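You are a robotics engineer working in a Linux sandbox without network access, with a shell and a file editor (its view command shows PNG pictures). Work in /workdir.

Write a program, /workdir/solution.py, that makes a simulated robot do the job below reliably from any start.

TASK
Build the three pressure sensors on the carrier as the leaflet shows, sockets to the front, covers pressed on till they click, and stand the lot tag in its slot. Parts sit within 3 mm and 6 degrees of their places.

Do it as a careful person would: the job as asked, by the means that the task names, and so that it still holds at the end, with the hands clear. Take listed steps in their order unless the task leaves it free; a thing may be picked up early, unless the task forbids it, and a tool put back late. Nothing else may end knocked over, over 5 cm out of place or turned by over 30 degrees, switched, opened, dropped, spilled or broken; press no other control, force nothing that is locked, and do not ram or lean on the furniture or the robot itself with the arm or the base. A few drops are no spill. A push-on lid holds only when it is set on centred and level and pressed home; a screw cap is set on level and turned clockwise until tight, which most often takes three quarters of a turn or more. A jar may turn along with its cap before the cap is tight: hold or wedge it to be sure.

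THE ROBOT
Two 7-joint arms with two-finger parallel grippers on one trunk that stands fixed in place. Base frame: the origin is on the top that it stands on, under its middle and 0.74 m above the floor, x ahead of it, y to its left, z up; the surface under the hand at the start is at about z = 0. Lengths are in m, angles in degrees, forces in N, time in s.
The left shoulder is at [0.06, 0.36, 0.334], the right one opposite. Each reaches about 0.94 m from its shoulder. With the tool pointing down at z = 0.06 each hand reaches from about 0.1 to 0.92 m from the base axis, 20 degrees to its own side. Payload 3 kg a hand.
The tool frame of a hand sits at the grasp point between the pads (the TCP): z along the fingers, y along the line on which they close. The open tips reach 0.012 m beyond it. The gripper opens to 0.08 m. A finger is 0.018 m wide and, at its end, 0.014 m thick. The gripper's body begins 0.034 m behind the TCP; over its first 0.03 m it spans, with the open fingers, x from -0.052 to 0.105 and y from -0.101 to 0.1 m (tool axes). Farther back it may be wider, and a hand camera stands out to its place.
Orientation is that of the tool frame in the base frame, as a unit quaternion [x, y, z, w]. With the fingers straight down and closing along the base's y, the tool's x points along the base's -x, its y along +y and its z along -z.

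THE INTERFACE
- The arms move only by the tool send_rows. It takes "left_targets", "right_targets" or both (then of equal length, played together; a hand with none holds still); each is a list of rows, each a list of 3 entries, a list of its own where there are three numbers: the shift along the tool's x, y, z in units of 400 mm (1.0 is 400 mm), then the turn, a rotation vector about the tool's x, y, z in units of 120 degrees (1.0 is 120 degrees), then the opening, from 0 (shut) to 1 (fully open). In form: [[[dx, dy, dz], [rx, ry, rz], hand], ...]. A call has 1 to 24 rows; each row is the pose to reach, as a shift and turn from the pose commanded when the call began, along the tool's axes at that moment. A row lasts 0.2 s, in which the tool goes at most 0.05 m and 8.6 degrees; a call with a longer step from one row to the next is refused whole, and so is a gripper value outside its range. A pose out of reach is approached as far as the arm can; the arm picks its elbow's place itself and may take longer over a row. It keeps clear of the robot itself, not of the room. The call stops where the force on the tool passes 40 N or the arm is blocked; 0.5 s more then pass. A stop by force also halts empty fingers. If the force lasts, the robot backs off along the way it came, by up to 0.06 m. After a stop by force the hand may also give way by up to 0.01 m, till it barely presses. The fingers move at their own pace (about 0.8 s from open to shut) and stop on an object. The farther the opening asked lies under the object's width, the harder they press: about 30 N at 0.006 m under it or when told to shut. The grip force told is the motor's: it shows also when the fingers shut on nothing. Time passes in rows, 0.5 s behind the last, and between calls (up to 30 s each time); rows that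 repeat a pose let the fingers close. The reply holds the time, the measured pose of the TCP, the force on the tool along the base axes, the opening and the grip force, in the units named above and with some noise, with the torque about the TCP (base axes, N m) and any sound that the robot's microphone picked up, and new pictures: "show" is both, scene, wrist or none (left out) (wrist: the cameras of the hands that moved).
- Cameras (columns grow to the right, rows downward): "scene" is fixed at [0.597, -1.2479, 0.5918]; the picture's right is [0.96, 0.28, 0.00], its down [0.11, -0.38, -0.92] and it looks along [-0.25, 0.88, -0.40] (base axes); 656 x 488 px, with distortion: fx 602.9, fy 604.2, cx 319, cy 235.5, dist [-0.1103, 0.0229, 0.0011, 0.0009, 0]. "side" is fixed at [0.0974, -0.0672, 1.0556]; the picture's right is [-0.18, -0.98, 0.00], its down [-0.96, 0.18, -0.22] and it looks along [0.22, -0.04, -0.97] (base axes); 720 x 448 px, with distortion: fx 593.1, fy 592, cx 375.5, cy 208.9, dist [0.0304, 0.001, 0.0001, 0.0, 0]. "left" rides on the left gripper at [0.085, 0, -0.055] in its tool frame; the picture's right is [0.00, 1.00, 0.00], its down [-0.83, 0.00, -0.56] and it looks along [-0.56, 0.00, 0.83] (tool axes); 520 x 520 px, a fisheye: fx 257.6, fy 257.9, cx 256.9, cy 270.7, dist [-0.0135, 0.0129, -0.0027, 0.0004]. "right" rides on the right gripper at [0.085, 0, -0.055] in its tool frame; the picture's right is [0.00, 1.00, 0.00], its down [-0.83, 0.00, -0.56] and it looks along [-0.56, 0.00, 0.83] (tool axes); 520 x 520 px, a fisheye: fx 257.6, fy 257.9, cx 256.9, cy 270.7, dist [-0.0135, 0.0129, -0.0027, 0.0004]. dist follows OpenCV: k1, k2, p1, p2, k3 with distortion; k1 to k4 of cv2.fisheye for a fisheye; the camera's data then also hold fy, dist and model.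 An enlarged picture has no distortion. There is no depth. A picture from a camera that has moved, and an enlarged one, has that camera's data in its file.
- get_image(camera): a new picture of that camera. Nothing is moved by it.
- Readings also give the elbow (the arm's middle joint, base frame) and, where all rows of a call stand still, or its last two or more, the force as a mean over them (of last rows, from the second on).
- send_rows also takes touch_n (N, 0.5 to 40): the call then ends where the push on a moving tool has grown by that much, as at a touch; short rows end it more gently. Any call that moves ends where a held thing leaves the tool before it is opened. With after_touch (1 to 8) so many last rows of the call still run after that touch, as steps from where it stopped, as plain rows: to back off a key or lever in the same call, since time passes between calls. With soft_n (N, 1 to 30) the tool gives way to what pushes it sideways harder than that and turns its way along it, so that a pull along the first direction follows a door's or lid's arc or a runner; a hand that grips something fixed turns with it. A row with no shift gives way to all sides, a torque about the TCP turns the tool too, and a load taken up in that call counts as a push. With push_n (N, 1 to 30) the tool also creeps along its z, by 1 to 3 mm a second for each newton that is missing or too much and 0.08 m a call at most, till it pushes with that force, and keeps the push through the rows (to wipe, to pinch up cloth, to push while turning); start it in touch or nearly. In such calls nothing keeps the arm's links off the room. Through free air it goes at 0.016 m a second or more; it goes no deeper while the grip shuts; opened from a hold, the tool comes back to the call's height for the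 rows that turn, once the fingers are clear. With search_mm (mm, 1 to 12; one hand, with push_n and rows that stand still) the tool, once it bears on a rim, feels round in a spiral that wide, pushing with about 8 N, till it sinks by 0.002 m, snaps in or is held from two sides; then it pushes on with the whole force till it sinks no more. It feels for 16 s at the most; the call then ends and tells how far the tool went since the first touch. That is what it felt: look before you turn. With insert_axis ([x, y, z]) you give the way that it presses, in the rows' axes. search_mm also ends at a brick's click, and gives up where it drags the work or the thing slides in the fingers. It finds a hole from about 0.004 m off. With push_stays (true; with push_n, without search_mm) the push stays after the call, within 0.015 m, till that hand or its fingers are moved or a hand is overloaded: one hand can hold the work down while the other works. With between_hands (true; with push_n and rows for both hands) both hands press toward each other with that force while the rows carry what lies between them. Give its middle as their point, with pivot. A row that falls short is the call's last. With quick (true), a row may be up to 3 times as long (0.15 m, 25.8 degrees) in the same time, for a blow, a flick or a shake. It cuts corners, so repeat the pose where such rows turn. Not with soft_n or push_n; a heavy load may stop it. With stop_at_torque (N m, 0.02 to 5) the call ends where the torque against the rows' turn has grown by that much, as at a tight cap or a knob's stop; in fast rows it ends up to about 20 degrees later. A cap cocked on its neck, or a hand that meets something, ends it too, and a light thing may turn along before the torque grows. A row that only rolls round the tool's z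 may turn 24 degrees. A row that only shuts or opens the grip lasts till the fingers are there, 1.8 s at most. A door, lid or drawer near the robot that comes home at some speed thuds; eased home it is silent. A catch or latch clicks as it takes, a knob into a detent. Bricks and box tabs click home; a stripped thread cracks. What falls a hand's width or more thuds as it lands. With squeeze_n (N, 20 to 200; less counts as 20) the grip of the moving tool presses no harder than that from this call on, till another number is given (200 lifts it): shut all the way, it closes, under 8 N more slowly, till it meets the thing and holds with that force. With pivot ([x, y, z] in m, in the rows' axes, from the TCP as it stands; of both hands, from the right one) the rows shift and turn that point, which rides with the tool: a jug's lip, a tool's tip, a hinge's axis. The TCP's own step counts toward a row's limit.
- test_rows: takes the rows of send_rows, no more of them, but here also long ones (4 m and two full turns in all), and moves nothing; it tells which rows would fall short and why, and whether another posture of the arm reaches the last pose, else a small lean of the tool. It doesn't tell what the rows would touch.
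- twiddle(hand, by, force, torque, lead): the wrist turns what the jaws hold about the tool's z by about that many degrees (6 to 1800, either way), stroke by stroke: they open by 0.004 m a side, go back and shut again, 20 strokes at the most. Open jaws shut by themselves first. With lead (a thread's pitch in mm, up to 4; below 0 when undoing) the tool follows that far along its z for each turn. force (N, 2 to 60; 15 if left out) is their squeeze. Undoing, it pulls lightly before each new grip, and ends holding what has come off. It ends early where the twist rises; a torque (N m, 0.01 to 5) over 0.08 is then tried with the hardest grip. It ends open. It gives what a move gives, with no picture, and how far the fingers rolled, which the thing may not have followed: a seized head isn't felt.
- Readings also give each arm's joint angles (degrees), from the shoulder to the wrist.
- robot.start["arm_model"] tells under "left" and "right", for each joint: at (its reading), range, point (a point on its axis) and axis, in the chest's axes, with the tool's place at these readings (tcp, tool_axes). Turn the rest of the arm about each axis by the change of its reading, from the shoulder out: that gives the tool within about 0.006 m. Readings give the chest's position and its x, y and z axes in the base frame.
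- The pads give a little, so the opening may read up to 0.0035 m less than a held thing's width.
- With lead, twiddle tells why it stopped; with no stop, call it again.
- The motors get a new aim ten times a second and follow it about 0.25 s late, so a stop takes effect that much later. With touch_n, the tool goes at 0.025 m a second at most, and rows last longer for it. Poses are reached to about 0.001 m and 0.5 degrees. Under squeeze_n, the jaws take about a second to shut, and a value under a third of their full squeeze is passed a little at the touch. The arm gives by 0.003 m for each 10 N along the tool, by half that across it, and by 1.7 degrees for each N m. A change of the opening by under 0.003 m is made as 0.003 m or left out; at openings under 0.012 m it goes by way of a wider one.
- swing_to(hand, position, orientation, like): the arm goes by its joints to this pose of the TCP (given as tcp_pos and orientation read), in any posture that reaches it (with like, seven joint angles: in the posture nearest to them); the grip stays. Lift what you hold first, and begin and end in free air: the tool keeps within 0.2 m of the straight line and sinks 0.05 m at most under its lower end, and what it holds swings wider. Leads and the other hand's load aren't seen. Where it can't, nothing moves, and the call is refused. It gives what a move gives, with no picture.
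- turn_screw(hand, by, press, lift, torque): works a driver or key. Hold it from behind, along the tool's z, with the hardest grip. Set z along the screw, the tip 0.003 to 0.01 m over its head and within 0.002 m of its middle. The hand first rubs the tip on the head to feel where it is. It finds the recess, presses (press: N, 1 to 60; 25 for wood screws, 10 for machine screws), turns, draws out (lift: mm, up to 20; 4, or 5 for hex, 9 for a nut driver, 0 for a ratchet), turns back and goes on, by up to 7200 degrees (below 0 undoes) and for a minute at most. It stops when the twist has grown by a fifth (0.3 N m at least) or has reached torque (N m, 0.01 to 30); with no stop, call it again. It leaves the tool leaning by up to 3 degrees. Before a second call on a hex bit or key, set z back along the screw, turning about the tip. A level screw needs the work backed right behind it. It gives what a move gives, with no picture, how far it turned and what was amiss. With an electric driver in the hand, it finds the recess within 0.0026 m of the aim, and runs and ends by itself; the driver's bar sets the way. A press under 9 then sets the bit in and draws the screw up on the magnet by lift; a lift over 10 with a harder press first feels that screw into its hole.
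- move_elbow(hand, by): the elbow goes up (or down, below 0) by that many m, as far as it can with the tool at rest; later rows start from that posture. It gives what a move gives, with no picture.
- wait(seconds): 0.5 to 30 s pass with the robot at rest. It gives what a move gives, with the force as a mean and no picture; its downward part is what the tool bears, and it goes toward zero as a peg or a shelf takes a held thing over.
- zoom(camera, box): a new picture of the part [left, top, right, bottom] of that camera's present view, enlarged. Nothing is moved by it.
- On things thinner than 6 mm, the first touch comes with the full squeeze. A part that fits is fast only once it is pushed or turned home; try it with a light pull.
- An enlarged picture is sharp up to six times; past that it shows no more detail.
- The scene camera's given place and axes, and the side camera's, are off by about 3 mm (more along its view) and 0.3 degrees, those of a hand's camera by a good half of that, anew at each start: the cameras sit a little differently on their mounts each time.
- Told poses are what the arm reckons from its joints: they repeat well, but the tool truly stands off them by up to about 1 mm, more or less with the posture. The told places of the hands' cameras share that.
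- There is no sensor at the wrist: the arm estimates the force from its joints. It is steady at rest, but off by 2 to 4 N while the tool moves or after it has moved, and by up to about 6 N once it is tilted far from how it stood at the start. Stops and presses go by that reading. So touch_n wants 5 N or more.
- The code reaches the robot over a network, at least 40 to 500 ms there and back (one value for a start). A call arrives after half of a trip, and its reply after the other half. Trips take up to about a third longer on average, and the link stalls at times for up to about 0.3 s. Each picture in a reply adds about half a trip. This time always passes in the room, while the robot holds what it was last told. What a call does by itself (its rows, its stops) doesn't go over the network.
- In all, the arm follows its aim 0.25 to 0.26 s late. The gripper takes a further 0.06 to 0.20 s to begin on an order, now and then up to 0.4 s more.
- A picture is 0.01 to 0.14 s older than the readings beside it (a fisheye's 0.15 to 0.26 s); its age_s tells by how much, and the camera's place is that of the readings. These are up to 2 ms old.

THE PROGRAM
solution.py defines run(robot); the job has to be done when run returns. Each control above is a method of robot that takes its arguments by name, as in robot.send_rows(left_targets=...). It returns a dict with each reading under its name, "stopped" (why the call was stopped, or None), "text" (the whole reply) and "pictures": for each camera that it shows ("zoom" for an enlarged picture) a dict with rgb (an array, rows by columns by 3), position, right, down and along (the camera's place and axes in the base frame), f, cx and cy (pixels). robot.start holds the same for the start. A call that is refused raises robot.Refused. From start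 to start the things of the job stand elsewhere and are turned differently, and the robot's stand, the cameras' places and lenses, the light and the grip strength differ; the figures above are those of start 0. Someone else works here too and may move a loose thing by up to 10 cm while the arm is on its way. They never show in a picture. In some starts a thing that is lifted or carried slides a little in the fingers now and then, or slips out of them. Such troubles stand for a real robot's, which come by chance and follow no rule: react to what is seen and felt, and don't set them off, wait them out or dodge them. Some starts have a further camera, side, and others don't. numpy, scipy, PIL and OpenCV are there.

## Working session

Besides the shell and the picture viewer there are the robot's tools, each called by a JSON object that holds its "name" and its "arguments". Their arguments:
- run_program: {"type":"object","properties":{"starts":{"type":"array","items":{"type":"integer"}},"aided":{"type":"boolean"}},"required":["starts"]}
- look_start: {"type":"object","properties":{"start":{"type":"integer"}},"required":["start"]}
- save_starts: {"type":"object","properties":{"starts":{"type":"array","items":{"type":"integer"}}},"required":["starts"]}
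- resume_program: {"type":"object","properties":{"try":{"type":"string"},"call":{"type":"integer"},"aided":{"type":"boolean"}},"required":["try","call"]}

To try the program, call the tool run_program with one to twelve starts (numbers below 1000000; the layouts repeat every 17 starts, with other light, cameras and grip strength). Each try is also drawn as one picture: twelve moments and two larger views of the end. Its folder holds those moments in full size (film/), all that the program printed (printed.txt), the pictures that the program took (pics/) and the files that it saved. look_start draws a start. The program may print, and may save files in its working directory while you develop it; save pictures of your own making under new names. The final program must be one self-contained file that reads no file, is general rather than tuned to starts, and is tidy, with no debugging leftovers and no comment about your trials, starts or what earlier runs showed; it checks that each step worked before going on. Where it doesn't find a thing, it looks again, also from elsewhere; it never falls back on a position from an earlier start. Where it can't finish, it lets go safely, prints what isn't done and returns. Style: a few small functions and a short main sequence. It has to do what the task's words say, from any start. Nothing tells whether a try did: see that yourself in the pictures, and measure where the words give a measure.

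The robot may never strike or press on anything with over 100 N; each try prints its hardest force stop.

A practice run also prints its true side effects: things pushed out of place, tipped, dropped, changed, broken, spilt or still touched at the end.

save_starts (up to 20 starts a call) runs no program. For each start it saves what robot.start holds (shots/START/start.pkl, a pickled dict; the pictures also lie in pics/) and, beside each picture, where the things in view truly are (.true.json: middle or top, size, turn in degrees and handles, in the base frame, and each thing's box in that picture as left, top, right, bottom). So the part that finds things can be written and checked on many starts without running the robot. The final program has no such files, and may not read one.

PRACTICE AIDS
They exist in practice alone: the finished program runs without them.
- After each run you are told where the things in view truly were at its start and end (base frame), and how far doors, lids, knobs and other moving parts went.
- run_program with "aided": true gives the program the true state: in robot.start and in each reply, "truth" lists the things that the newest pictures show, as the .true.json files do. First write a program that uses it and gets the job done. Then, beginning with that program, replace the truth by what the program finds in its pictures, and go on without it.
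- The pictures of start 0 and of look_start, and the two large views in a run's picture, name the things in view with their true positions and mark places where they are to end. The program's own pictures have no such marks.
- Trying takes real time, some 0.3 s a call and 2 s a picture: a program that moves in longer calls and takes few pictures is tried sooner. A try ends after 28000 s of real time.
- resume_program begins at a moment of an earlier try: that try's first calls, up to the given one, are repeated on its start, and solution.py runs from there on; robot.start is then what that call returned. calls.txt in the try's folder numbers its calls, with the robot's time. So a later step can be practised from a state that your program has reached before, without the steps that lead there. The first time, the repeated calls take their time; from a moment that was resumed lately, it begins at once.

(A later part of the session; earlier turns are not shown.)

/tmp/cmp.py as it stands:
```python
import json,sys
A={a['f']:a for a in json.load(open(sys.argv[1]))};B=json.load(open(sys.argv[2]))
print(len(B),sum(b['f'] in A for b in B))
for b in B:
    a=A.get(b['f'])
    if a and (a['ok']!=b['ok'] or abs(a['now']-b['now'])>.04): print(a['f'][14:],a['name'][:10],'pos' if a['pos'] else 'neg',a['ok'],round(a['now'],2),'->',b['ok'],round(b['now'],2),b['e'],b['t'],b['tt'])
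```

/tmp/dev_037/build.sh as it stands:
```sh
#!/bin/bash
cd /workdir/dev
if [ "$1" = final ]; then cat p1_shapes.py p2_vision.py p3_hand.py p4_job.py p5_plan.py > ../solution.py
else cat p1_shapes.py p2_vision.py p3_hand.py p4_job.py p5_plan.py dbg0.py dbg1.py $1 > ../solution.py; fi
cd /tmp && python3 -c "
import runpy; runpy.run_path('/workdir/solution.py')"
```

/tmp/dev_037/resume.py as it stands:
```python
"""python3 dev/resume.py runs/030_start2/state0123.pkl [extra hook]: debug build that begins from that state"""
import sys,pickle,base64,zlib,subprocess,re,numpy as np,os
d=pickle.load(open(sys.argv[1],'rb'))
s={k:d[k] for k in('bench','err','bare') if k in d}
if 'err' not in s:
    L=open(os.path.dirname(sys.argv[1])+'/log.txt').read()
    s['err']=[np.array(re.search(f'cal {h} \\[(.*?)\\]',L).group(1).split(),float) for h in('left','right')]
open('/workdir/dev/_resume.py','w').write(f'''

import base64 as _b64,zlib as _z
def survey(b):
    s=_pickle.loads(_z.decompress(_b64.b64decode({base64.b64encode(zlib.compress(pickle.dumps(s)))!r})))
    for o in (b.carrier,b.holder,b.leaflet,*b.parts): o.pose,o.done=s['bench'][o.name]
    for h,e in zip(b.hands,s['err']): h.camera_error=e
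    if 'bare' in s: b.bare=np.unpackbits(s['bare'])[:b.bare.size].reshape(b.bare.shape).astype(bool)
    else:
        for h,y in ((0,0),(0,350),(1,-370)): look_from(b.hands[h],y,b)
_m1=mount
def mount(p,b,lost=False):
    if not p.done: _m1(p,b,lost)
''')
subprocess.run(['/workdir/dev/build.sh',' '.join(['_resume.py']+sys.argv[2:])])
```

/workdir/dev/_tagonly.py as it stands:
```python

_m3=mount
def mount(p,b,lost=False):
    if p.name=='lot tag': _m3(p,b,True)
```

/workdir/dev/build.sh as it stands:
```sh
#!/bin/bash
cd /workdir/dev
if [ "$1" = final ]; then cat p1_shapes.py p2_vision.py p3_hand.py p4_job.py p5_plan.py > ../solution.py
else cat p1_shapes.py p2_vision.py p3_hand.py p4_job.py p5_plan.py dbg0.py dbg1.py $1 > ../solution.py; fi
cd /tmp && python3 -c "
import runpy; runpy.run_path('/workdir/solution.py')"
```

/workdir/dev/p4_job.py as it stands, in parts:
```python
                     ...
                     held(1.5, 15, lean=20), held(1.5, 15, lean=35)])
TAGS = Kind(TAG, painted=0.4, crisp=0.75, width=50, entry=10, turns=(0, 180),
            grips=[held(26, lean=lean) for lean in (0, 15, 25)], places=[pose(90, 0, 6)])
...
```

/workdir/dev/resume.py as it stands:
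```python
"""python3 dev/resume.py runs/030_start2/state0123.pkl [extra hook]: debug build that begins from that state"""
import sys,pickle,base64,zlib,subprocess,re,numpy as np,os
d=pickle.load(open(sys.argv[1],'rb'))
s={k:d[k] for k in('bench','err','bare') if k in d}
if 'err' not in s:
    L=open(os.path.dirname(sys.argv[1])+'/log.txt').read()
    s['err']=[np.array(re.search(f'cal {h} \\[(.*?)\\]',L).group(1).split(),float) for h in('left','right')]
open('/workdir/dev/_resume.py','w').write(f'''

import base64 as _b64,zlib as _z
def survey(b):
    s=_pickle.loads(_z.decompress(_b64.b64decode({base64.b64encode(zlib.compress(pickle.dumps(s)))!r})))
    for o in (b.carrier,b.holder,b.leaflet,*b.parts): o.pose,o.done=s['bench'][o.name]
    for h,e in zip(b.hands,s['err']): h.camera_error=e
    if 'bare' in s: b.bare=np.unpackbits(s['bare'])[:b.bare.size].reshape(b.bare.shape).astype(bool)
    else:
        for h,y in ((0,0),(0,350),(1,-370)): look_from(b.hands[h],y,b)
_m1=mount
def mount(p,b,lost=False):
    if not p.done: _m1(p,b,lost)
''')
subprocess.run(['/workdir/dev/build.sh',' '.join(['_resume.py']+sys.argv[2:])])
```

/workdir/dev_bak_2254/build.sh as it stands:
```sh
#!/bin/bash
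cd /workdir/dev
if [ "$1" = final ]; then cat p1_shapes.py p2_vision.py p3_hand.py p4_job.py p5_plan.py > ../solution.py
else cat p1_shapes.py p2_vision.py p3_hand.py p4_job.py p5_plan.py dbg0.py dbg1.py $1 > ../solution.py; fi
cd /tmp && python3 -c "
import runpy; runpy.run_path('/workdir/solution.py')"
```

```bash
cd /workdir; cut -c1-170 runs/055_start55/log.txt | head -60; grep -h "SEATED lot tag" runs/0[2-5]*/log.txt | cut -d' ' -f3- | awk '{print}' | cut -c1-140 | tail -70
```

```text
705s c16  recog cell of the white housing [ 280. -308.    9.] [ 280.1 -302.2    5.9    0.     0.     0. ] tilt 0 M 0.92 | est-true [0.1 1.8 0.1] yaw -3.0 tilt 0
705s c17  grip cell of the white housing right OTHER land 3 tool [ 279 -302   22   10    0   30] w 18 38.23131885315053
705s c18  grip green board right OTHER land 3 tool [ 271 -266   30    4    0   30] w 14 34.0
705s c19  grip green board right OTHER land 3 tool [ 271 -266   30    4    0   30] w 14 34.0
755s c22  sight green board [ 272.3 -266.    13.2    3.8   -0.     0. ] 0.87 | est-true [0.3 1.  0. ] yaw 4.0 tilt 0
761s c26  took green board w 13.3 [  9.9   0.  -14.4  -0.6 -30.2   0.3]
772s c32  lower  0.1 [-0.4  0.3  0.1  0.   0.1 -0.1] tool [ 418 -260   18    0    0   30] tilt 0 F [ 2.7 -0.5  1.7] True
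774s c34   ! NEIGHBOUR
774s c34   ! take there was no room to grip it
774s c34  took cell of the white housing w 21.3 None
790s c49  recog cell of the white housing [ 280. -308.    9.] [ 280.4 -302.3    5.2   -0.    -0.     0. ] tilt 0 M 0.86 | est-true [ 0.4  1.7 -0.6] yaw -3.0 tilt 0
790s c50  grip cell of the white housing right OTHER land 3 tool [ 280 -302   21   10    0   30] w 18 38.23131885315053
790s c51     test  hand would fall short: row 2, 3, 4, 5 (row 2: the arm would meet the robot's body; short by 0.021 m and 
790s c52  grip cell of the white housing right OTHER land 4 tool [ 279 -302   23  170    0  -30] w 18 30.231318853150533
790s c53  grip yellow board right OTHER land 3 tool [ 285 -340   32    4    0   30] w 14 34.0
790s c54  grip yellow board right OTHER land 3 tool [ 285 -340   32    4    0   30] w 14 34.0
834s c57  sight yellow board [ 277.5 -339.8   13.     3.9   -0.     0.1] 0.68 | est-true [ 0.5  1.2 -0.1] yaw 4.0 tilt 0
840s c61  took yellow board w 13.0 [  2.8  -0.  -20.   -0.2 -29.9  -0.1]
851s c67  lower  0.0 [ 0.3 -0.2 -0.   0.2 -0.1  0.1] tool [ 448 -340   19    0    0   30] tilt 0 F [ 0.7 -1.3  1.1] True
854s c69   ! NEIGHBOUR
854s c69   ! take there was no room to grip it
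854s c69  took cell of the white housing w 21.1 None
870s c84  recog cell of the white housing [ 280. -304.    9.] [ 280.2 -302.2    6.1    0.     0.     0. ] tilt 0 M 1.05 | est-true [0.2 1.8 0.3] yaw -3.0 tilt 0
870s c85  grip cell of the white housing right OTHER land 3 tool [ 278 -303   22   20    0   25] w 18 25.231318853150533
888s c88  sight cell of the white housing [ 280.3 -302.5    6.1    0.    -0.     0. ] 0.67 | est-true [0.3 1.5 0.3] yaw -3.0 tilt 0
892s c90   ! take the hand met something on its way down
892s c90  took cell of the white housing w 25.0 None
908s c105  recog cell of the white housing [ 280. -304.    9.] [ 280.2 -302.4    6.3   -0.    -0.     0. ] tilt 0 M 1.12 | est-true [0.2 1.6 0.5] yaw -3.0 tilt 0
908s c106     test  hand would fall short: row 2, 3, 4, 5 (row 2: the arm would meet the robot's body; short by 0.021 m and 
908s c107  grip cell of the white housing right OTHER land 4 tool [ 280 -302   22  170    0  -30] w 18 25.231318853150533
931s c111  sight cell of the white housing [ 279.9 -302.6    6.3   -0.    -0.     0. ] 0.29 | est-true [-0.1  1.4  0.6] yaw -3.0 tilt 0
938s c115  took cell of the white housing w 16.4 [  -9.     0.   -13.6 -168.6  -29.7   -5.8]
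951s c121  lower  -0.0 [ 0.7  0.2 -0.1 -0.   0.2  0. ] tool [ 441 -420   16   45    0  -28] tilt 2 F [-3.9 -1.8  7.3] False
960s c127  grip cell of the white housing right direct tool [ 440 -421   16   90    0    0] w 18 38
965s c130  sight cell of the white housing [ 439.5 -420.1    0.1 -125.2    0.    -0. ] 0.81 | est-true [0.5 1.9 0.3] yaw 232.0 tilt 0
972s c134  took cell of the white housing w 15.9 [  0.1   0.  -16.4 -90.2  -0.    0. ]
978s c138  load [  0.    0.3 -16.5 -90.2   0.    0.3] 0.84 w 15.9 | est-true [-0.9  1.3  0.1] yaw 232.0 tilt 0
978s c138  host [284.3  87.1   8.1  -0.2  -0.   -0.1] 0.73
993s c142     send_rows STOP stopped in row 3 (right hand): it sank and bears again, or is held from two sides; the commanded pose is now the measured one
993s c142  lower  0.4 [ 0.  -1.7  0.4  0.4  0.2  0.4] tool [285  85  28  90   0   0] tilt 0 F [-1.4  0.4  0. ] True
996s c147  host [284.4  86.3   8.2  -0.   -0.   -0.1] 0.76
996s c147  SEATED cell of the white housing [-0.   0.5  0.   0.  -0.4  1.7] 0.75 | est-true [-0.7  1.7 -0. ] yaw 229.0 tilt 0
996s c148  grip cell of the black housing right OTHER land 5 tool [ 201 -344   22   14    0   50] w 18 38.23131885315053
1004s c151  sight cell of the black housing [ 196.3 -345.8    6.     3.8   -0.    -0. ] 0.8 | est-true [-0.7  1.2  0.3] yaw 4.0 tilt 0
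1011s c155  took cell of the black housing w 16.1 [  9.2   0.  -14.2 -15.4 -48.9  11.7]
1022s c161  lower  0.0 [ 0.1 -0.6  0.1  0.1  0.3  0.1] tool [ 425 -462   16  -15    0   50] tilt 0 F [ 2.1 -0.7  1.2] True
1025s c164  grip cell of the black housing right direct tool [ 420 -461   16   90    0    0] w 18 38
1032s c167  sight cell of the black housing [ 420.3 -459.7    0.1  -24.9    0.     0. ] 0.85 | est-true [0.3 1.3 0.3] yaw -25.0 tilt 0
1039s c171  took cell of the black housing w 15.9 [  0.1   0.  -16.6 -89.8   0.2   0.1]
1045s c175  load [  0.3   0.3 -16.4 -89.8   0.2   1. ] 0.86 w 15.9 | est-true [0.1 1.4 0.4] yaw -25.0 tilt 0
1045s c175  host [285.   -3.8   8.3  -0.3   0.1  -0.1] 0.91
1052s c178  lower  0.6 [ 0.   0.4  0.6 -0.1  0.  -0.1] tool [285  -3  29  89   0   1] tilt 0 F [-2.3 -0.7  1.1] True
1056s c183  host [284.8  -3.5   8.2  -0.5   0.1  -0.1] 0.89
1056s c183  SEATED cell of the black housing [-0.4  0.2 -0.   0.  -0.4 -1.2] 0.57 | est-true [-0.6  1.8 -0.1] yaw -25.0 tilt 0
1056s c184  grip cell of the blue housing right OTHER land 5 tool [ 202 -416   22  -26    0   45] w 18 38.23131885315053
1065s c187  sight cell of the blue housing [ 201.2 -415.2    6.     3.8   -0.    -0. ] 0.84 | est-true [0.2 0.8 0.3] yaw 4.0 tilt 0
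1072s c191  took cell of the blue housing w 16.6 [ 10.3   0.  -12.3  39.6 -37.8 -26.6]
1083s c197  lower  -0.1 [ 0.7 -0.5 -0.1 -0.  -0.   0.1] tool [ 402 -500   16    0    0   45] tilt 0 F [2.1 0.6 0.7] True
1092s c203  grip cell of the blue housing right direct tool [ 401 -500   16   90    0    0] w 18 38
1097s c206  sight cell of the blue housing [ 401.7 -498.9    0.1   30.2   -0.     0. ] 0.81 | est-true [0.7 1.1 0.3] yaw 30.0 tilt 0
 SEATED lot tag [ 0.4  0.3  0.1 -0.1 -0.9 -0.1] 0.97 | est-true [-0.6 -0.5 -0. ] yaw 90.0 tilt 1
 SEATED lot tag [-0.   0.3  0.1 -0.1 -0.   0.1] 0.94 | est-true [-0.9 -0.8  0.1] yaw 90.0 tilt 1
 SEATED lot tag [-1.2 -0.2  0.  -0.  -0.1 -0.1] 0.99 | est-true [ 0.3 -0.7  0.1] yaw 90.0 tilt 0
 SEATED lot tag [-1.  -0.7  0.5  0.2 -2.9 -0.2] 0.95 | est-true [ 0.1 -1.2 -0.2] yaw 90.0 tilt 4
 SEATED lot tag [ 0.5 -0.5  0.4  0.1 -0.5 -0.1] 0.99 | est-true [ 0.7 -0.2  0.3] yaw 90.0 tilt 0
 SEATED lot tag [-0.4 -0.3  0.2  0.2 -0.4  0.1] 1.0 | est-true [-0.2 -2.2  0. ] yaw 90.0 tilt 1
 SEATED lot tag [-0.   0.2  0.4 -0.1 -0.1 -0.2] 1.0 | est-true [0.1 0.8 0.2] yaw 90.0 tilt 0
 SEATED lot tag [-0.4 -0.4  0.3  0.  -0.4  0. ] 1.0 | est-true [0.8 0.1 0. ] yaw 90.0 tilt 0
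 SEATED lot tag [-0.3 -0.5  0.6  0.  -0.7 -0.3] 1.0 | est-true [-0.  -0.9  0.1] yaw 90.0 tilt 1
 SEATED lot tag [ 0.3 -0.3  0.3  0.4  0.3 -0.1] 0.96 | est-true [1.3 0.2 0.4] yaw 90.0 tilt 1
 SEATED lot tag [ 0.4 -0.   0.2  0.2 -0.3 -0. ] 0.98 | est-true [1. 1. 0.] yaw 90.0 tilt 0
 NOT SEATED lot tag [ 0.1  0.2 49.1  0.  -0.2 -0.1] 0.26 | est-true [ 3.2 -0.5 43.3] yaw 90.0 tilt 13
 NOT SEATED lot tag [ -0.4   8.5   7.7 179.3  -0.5 -12.9] 0.29 | est-true [-0.6 -0.4  1.3] yaw 90.0 tilt 13
 SEATED lot tag [-0.4 -0.1  0.9 -0.5 -0.2 -0.1] 0.98 | est-true [-0.8 -0.7  0. ] yaw 90.0 tilt 0
 NOT SEATED lot tag [-3.   0.  45.5  0.6  0.5 -0.3] 0.41 | est-true [-116.    43.2   73.1] yaw 170.0 tilt 90
 NOT SEATED lot tag [ 0.6 -0.1 48.4 -0.3 -0.  -0.3] 0.46 | est-true [-98.6  67.9  75.2] yaw 47.0 tilt 90
 SEATED lot tag [ 0.   0.3  0.2  0.2 -0.3 -0.1] 1.0 | est-true [-1.1 -0.5 -0.3] yaw 90.0 tilt 0
 SEATED lot tag [-0.3 -0.2  0.4  0.   0.2  0.1] 0.99 | est-true [-0.4  0.9  0.3] yaw 90.0 tilt 1
 SEATED lot tag [ 0.4  0.5  0.2 -0.4 -0.2 -0. ] 0.95 | est-true [-0.2 -0.9  0.4] yaw 90.0 tilt 0
 SEATED lot tag [ 1.   1.7  0.2  0.4 -0.1  0.5] 0.4 | est-true [ 0.8  1.5 -5. ] yaw 90.0 tilt 13
 SEATED lot tag [ 0.2 -0.5  0.5  0.1  0.3  0. ] 0.99 | est-true [0.3 1.6 0.5] yaw -90.0 tilt 1
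 SEATED lot tag [ 0.1  0.1  0.2  0.  -0.6  0. ] 0.99 | est-true [-0.7  0.5 -0. ] yaw 90.0 tilt 0
 SEATED lot tag [-0.2  0.3  0.4 -0.   0.2  0.1] 0.99 | est-true [-0.4  0.7  0.2] yaw 90.0 tilt 0
 SEATED lot tag [-0.   0.4  0.2  0.  -0.4 -0.3] 0.99 | est-true [-0.4 -0.5  0.1] yaw 90.0 tilt 0
 SEATED lot tag [-0.2  0.3  0.5 -0.1 -0.6 -0.2] 1.0 | est-true [0.  0.4 0.4] yaw 90.0 tilt 1
 SEATED lot tag [ 0.3  0.   0.2 -0.5 -0.4 -0.1] 1.0 | est-true [-0.2 -0.2  0.5] yaw 90.0 tilt 0
 SEATED lot tag [ 0.3  0.4  0.2 -0.1 -0.2 -0. ] 1.0 | est-true [-0.6  1.7  0.5] yaw 90.0 tilt 0
 SEATED lot tag [ 0.3 -0.6  0.3  0.1 -0.8 -0.1] 1.0 | est-true [ 0.1 -0.5  0.2] yaw 90.0 tilt 0
 SEATED lot tag [-0.2 -0.6  0.4 -0.2 -0.3 -0.1] 0.99 | est-true [0.5 0.2 0.1] yaw 90.0 tilt 0
 SEATED lot tag [-0.2 -0.5  0.5  0.   0.2 -0. ] 0.99 | est-true [-0.6 -0.3  0.3] yaw 90.0 tilt 0
 SEATED lot tag [-0.   0.3  0.3  0.4 -0.2 -0.1] 0.98 | est-true [-0.1  0.5  0.2] yaw 90.0 tilt 0
 SEATED lot tag [-0.2  0.4  0.3 -0.2 -1.   0.1] 0.99 | est-true [-0.8  1.4 -0.1] yaw 90.0 tilt 1
 SEATED lot tag [ 0.2  0.1  0.4 -0.  -0.3 -0.1] 0.99 | est-true [-0.  -0.1  0.4] yaw 90.0 tilt 0
 SEATED lot tag [-0.3  0.3  0.   0.1 -0.7  0. ] 1.0 | est-true [ 0.  -1.2  0.1] yaw 90.0 tilt 1
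 SEATED lot tag [ 0.2  0.4  0.5 -0.4  0.6 -0.2] 1.0 | est-true [-0.4 -0.1  0.5] yaw 90.0 tilt 1
 SEATED lot tag [-0.  -0.4  0.2  0.4  0.1 -0.1] 0.98 | est-true [-0.3 -0.7 -0. ] yaw 90.0 tilt 0
 SEATED lot tag [ 0.2  0.3  0.2 -0.4 -0.3  0. ] 1.0 | est-true [-0.4  0.6  0.1] yaw 90.0 tilt 0
 SEATED lot tag [-0.4 -0.5  0.3  0.3 -0.1 -0.1] 1.0 | est-true [0.3 0.8 0.2] yaw 90.0 tilt 0
 SEATED lot tag [-0.3  0.3  0.6 -0.  -0.3 -0.4] 1.0 | est-true [ 0.2 -0.7  0.2] yaw 90.0 tilt 0
 SEATED lot tag [-0.4 -0.2  1.2 -0.2 -0.8 -0.1] 0.99 | est-true [-0.8 -0.8  0.4] yaw 90.0 tilt 1
 SEATED lot tag [-0.3  0.4  0.2  0.  -0.2 -0.2] 0.99 | est-true [ 0.2  0.3 -0.1] yaw 90.0 tilt 0
 SEATED lot tag [ 0.1 -0.5  0.3 -0.1 -0.1 -0.1] 1.0 | est-true [ 1.5 -0.1  0.3] yaw 270.0 tilt 0
 NOT SEATED lot tag [-0.2  0.1 48.   0.1  0.3  0.1] 0.42 | est-true [14.9  3.8 37.1] yaw 77.0 tilt 63
 NOT SEATED lot tag [ -2.4  -4.6  22.4 180.    6.8  63. ] 0.39 | est-true [ 0.8  0.8 -0.2] yaw 77.0 tilt 63
 SEATED lot tag [-0.2 -0.5  0.4 -0.3 -0.3 -0.2] 0.98 | est-true [1.3 0.6 0.4] yaw 270.0 tilt 0
 SEATED lot tag [ 0.4  0.1  0.3 -0.2 -0.2 -0.2] 0.98 | est-true [ 0.2  1.  -0.2] yaw 90.0 tilt 0
 SEATED lot tag [-0.2 -0.4  0.3  0.2 -0.2 -0.1] 1.0 | est-true [-0.5 -1.1  0.2] yaw 90.0 tilt 0
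 SEATED lot tag [-0.3 -0.1  0.6 -0.  -0.2  0.1] 1.0 | est-true [-0.4  1.1  0.4] yaw 90.0 tilt 0
 SEATED lot tag [-0.1 -0.2  0.3  0.2  0.3 -0. ] 0.99 | est-true [-1.2 -0.5  0.2] yaw 90.0 tilt 0
 SEATED lot tag [ 0.6 -0.3  0.4  0.2 -0.3 -0.1] 0.99 | est-true [-0.6  0.2  0.3] yaw 90.0 tilt 0
 SEATED lot tag [-0.3 -0.4  0.3 -0.  -0.1 -0.1] 1.0 | est-true [-0.3 -0.9 -0.1] yaw -90.0 tilt 0
 SEATED lot tag [ 0.   0.2  0.4  0.1 -0.2  0. ] 1.0 | est-true [0.3 1.5 0.7] yaw -90.0 tilt 0
 SEATED lot tag [ 0.5 -0.5  0.2  0.4 -0.5  0. ] 1.0 | est-true [-0.3  1.1  0.3] yaw 90.0 tilt 0
 SEATED lot tag [ 0.1  0.1  0.4 -0.3  0.6 -0.3] 1.0 | est-true [ 0.6  0.3 -0. ] yaw 90.0 tilt 1
 NOT SEATED lot tag [-1.4 -0.7 47.7  0.6  0.2 -0.3] 0.43 | est-true [-152.6   42.6   70.5] yaw 178.0 tilt 98
 SEATED lot tag [ 0.5  0.1  0.3  0.  -0.7 -0.2] 1.0 | est-true [ 0.4 -0.8  0. ] yaw 90.0 tilt 1
 SEATED lot tag [ 0.2 -0.2  0.4  0.3  0.5 -0.1] 1.0 | est-true [-0.8  0.   0.2] yaw 90.0 tilt 1
 SEATED lot tag [ 0.2 -0.2  0.3  0.   0.5  0.1] 0.99 | est-true [-2.   0.8  0. ] yaw 90.0 tilt 0
 SEATED lot tag [ 0.2  0.1  0.2 -0.2 -0.6 -0.1] 1.0 | est-true [-1.3  0.6  0.1] yaw 90.0 tilt 0
 SEATED lot tag [-0.3 -0.3  0.2  0.1  0.2 -0.1] 0.99 | est-true [-0.8 -0.6 -0. ] yaw 90.0 tilt 0
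 SEATED lot tag [-0.1 -0.5  0.3  0.3  0.  -0.1] 0.98 | est-true [-0.6 -0.5  0. ] yaw 90.0 tilt 1
 NOT SEATED lot tag [-0.5  1.1 48.4  0.3 -0.1  0.1] 0.46 | est-true [125.8 -39.1  75.8] yaw -17.0 tilt 90
 SEATED lot tag [ 0.2  0.4  0.1  0.  -0.1  0. ] 0.97 | est-true [-0.7  0.5  0.1] yaw 270.0 tilt 0
 SEATED lot tag [-0.2 -0.2  0.3 -0.8 -0.6 -0.3] 1.0 | est-true [-0.7 -1.1  0.2] yaw 89.0 tilt 0
 SEATED lot tag [-0.  -0.4  0.3 -0.   0.2  0.1] 0.99 | est-true [-0.3  0.8  0.4] yaw 90.0 tilt 1
 SEATED lot tag [-0.1  0.4  0.3 -0.3 -0.4 -0.3] 0.99 | est-true [ 0.6 -0.4  0.3] yaw 90.0 tilt 0
 SEATED lot tag [-0.2 -0.5  0.2  0.3 -0.1 -0.1] 1.0 | est-true [-0.1 -0.8  0.6] yaw 90.0 tilt 0
 NOT SEATED lot tag [-0.5 -0.3 48.4  0.1  0.1 -0.3] 0.85 | est-true [ 0.3 -0.9 48.4] yaw 90.0 tilt 7
 NOT SEATED lot tag [-0.4 -0.7 48.4  0.1  0.1 -0.3] 0.7 | est-true [ 0.3 -0.9 48.4] yaw 90.0 tilt 7
 SEATED lot tag [ 1.4 -0.3  1.3  0.1  3.1  0.1] 0.82 | est-true [0.2 2.  1.2] yaw 90.0 tilt 7
```

```bash
cd /workdir; sed -i 's/TAGS = Kind(TAG, painted=0.4, crisp=0.75/TAGS = Kind(TAG, painted=0.4, crisp=0.87/' dev/p4_job.py; grep -n "^TAGS" dev/p4_job.py; python3 dev/resume.py runs/053_start55/state0863.pkl _tagonly.py; ls /tmp/new32.done
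```

```text
60:TAGS = Kind(TAG, painted=0.4, crisp=0.87, width=50, entry=10, turns=(0, 180),
/tmp/new32.done
```

{"name": "resume_program", "arguments": {"try": "053_start55", "call": 863, "aided": true}}

```text
start 55: the program ran to its end; ended at 1870 s after 50 calls; force stops 0; side effects: none; picture: runs/056_start55/film.png
truly, at the start (base frame, m): lot tag middle [0.344, -0.337, 0.027], turned -86.0 degrees; white sensor housing middle [0.173, 0.226, 0.014], turned -94.0 degrees; pressure cell middle [0.192, -0.277, 0.01], turned -86.0 degrees; red sensor board middle [0.282, -0.415, 0.02], turned -86.0 degrees; black sensor housing middle [0.256, 0.395, 0.014], turned -124.0 degrees; pressure cell middle [0.197, -0.347, 0.01], turned -86.0 degrees; green sensor board middle [0.272, -0.267, 0.02], turned -86.0 degrees; blue sensor housing middle [0.139, 0.119, 0.014], turned -60.0 degrees; pressure cell middle [0.201, -0.416, 0.01], turned -86.0 degrees; yellow sensor board middle [0.277, -0.341, 0.02], turned -86.0 degrees; white sensor cover middle [0.509, 0.303, 0.005], turned -70.0 degrees; black sensor cover middle [0.419, 0.163, 0.005], turned -61.0 degrees; blue sensor cover middle [0.402, 0.327, 0.005], turned -58.0 degrees; leaflet middle [0.629, -0.037, 0.133], turned -93.0 degrees; sensor parts holder middle [0.254, -0.343, 0.008], turned -86.0 degrees
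truly, at the end (base frame, m): lot tag middle [0.285, -0.153, 0.029], turned 0.0 degrees; white sensor housing middle [0.278, 0.085, 0.022], turned -90.0 degrees; pressure cell middle [0.281, -0.306, 0.01], turned -95.0 degrees; black sensor housing middle [0.278, -0.004, 0.022], turned -90.0 degrees; blue sensor housing middle [0.278, -0.095, 0.022], turned -90.0 degrees; white sensor cover middle [0.285, 0.085, 0.034], turned -90.0 degrees; black sensor cover middle [0.285, -0.004, 0.034], turned -90.0 degrees; blue sensor cover middle [0.285, -0.095, 0.034], turned -90.0 degrees; sensor parts holder middle [0.254, -0.343, 0.008], turned -86.0 degrees
```

```bash
cd /workdir; cut -c1-200 runs/056_start55/log.txt; python3 /tmp/cmp.py /tmp/R32_new.json /tmp/R32_new4.json
```

```text
1805s c8  host [284.7  -3.6   0.1  -0.    0.1   0. ] 0.83
1805s c8  NOT SEATED lot tag [-0.4 -0.7 48.4  0.1  0.1 -0.3] 0.69 | est-true [ 0.3 -0.9 48.4] yaw 90.0 tilt 7
1821s c21  recog lot tag [ 280. -152.   26.] [ 285.3 -151.6    8.1   90.1    4.9    0.3] tilt 5 M 0.62 | est-true [ 0.4  2.2 -0. ] yaw 90.0 tilt 7
1837s c25  host [284.9  -3.5  -0.1  -0.1   0.1   0. ] 0.83
1837s c25  NOT SEATED lot tag [ 1.  -0.5  0.1  0.1  4.9  0.3] 0.86 | est-true [ 0.4  2.2 -0. ] yaw 90.0 tilt 7
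1837s c26  grip lot tag right direct tool [ 286 -148   48   90    0   20] w 50 70
1840s c29  sight lot tag [ 285.7 -153.3    8.1   89.8    6.5   -0.3] 0.93 | est-true [ 0.6  1.1 -0. ] yaw 90.0 tilt 7
1848s c33  took lot tag w 49.1 [ 10.2   0.  -38.1   0.  -15.1   0.1]
1850s c37  load [ 10.6   0.4 -38.   -0.  -15.    0.2] 0.98 w 49.1 | est-true [-0.2  0.9  0.3] yaw 90.0 tilt 0
1850s c37  host [285.1  -3.8   0.   -0.1   0.1   0. ] 0.88
1858s c40  lower  0.1 [ 0.3  0.2  0.1 -0.1  0.  -0.3] tool [ 285 -153   48   90    0   15] tilt 0 F [-1.7  0.5  1.6] True
1862s c45  host [284.8  -3.7  -0.3  -0.1   0.1   0. ] 0.85
1862s c45  SEATED lot tag [ 0.7 -0.1  0.3 -0.1 -0.4 -0.1] 0.97 | est-true [-0.2  0.8  0. ] yaw 90.0 tilt 0
1870s c50 cpu 11 wall 64
150 150
028_start4/rec0166.pkl cell of th neg False 0.23 -> False 0.06 [144.0, 18.0, 35.0] 90 0
028_start4/rec0182.pkl cell of th neg False 0.19 -> False 0.1 [102.0, 16.0, 15.0] 141 0
028_start4/rec0198.pkl cell of th neg False 0.08 -> False 0.04 [107.0, 16.0, -1.0] 89 0
028_start4/rec0257.pkl cell of th neg False 0.12 -> False 0.04 [105.0, 14.0, 14.0] 90 0
028_start4/rec0265.pkl cell of th neg False 0.12 -> False 0.06 [104.0, 14.0, 12.0] 180 0
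028_start4/rec0273.pkl cell of th neg False 0.3 -> False 0.05 [144.0, 18.0, 34.0] 90 0
028_start4/rec0604.pkl cell of th neg False 0.07 -> False 0.03 [107.0, -2.0, -1.0] 89 0
028_start4/rec0636.pkl cell of th neg False 0.11 -> False 0.05 [4.0, 1.0, 4.0] 180 0
028_start4/rec0653.pkl cell of th neg False 0.09 -> False 0.05 [3.0, 3.0, -1.0] 140 0
028_start4/rec0685.pkl cell of th neg False 0.32 -> False 0.04 [143.0, 27.0, 12.0] 90 0
028_start4/rec0693.pkl cell of th neg False 0.32 -> False 0.04 [143.0, 27.0, 11.0] 90 0
029_start13/rec0240.pkl cell of th neg False 0.37 -> False 0.05 [-102.0, 125.0, 28.0] 90 0
029_start2/rec0221.pkl cell of th neg False 0.32 -> False 0.05 [148.0, 24.0, 15.0] 90 0
029_start2/rec0639.pkl cell of th neg False 0.14 -> False 0.07 [4.0, 1.0, 12.0] 59 0
029_start4/rec0222.pkl cell of th neg False 0.18 -> False 0.04 [141.0, 31.0, 13.0] 67 0
030_start1/rec0240.pkl cell of th neg False 0.12 -> False 0.02 [149.0, 62.0, 13.0] 90 0
030_start2/rec0250.pkl cell of th neg False 0.32 -> False 0.17 [143.0, 29.0, 47.0] 90 0
030_start2/rec0584.pkl cell of th neg False 0.28 -> False 0.21 [105.0, 26.0, 14.0] 90 0
037_start11/rec0277.pkl cell of th neg False 0.09 -> False 0.02 [76.0, 35.0, 31.0] 104 0
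037_start11/rec0716.pkl cell of th neg False 0.18 -> False 0.12 [132.0, 64.0, 36.0] 83 0
037_start11/rec1533.pkl cell of th neg False 0.18 -> False 0.09 [76.0, 101.0, 12.0] 90 0
037_start11/rec1635.pkl cell of th neg False 0.06 -> False 0.02 [-56.0, 108.0, 9.0] 105 180
```

```bash
cd /workdir; dev/build.sh final; awk 'length>120' solution.py; wc solution.py; python3 -m py_compile solution.py && echo ok; python3 -m pyflakes solution.py 2>&1 | head; grep -n "open(\|pickle\|truth\|_say" solution.py; cp solution.py dev/old/final_057.py
```

```text
 1486  9237 70715 solution.py
ok
python3.13: No module named pyflakes
```

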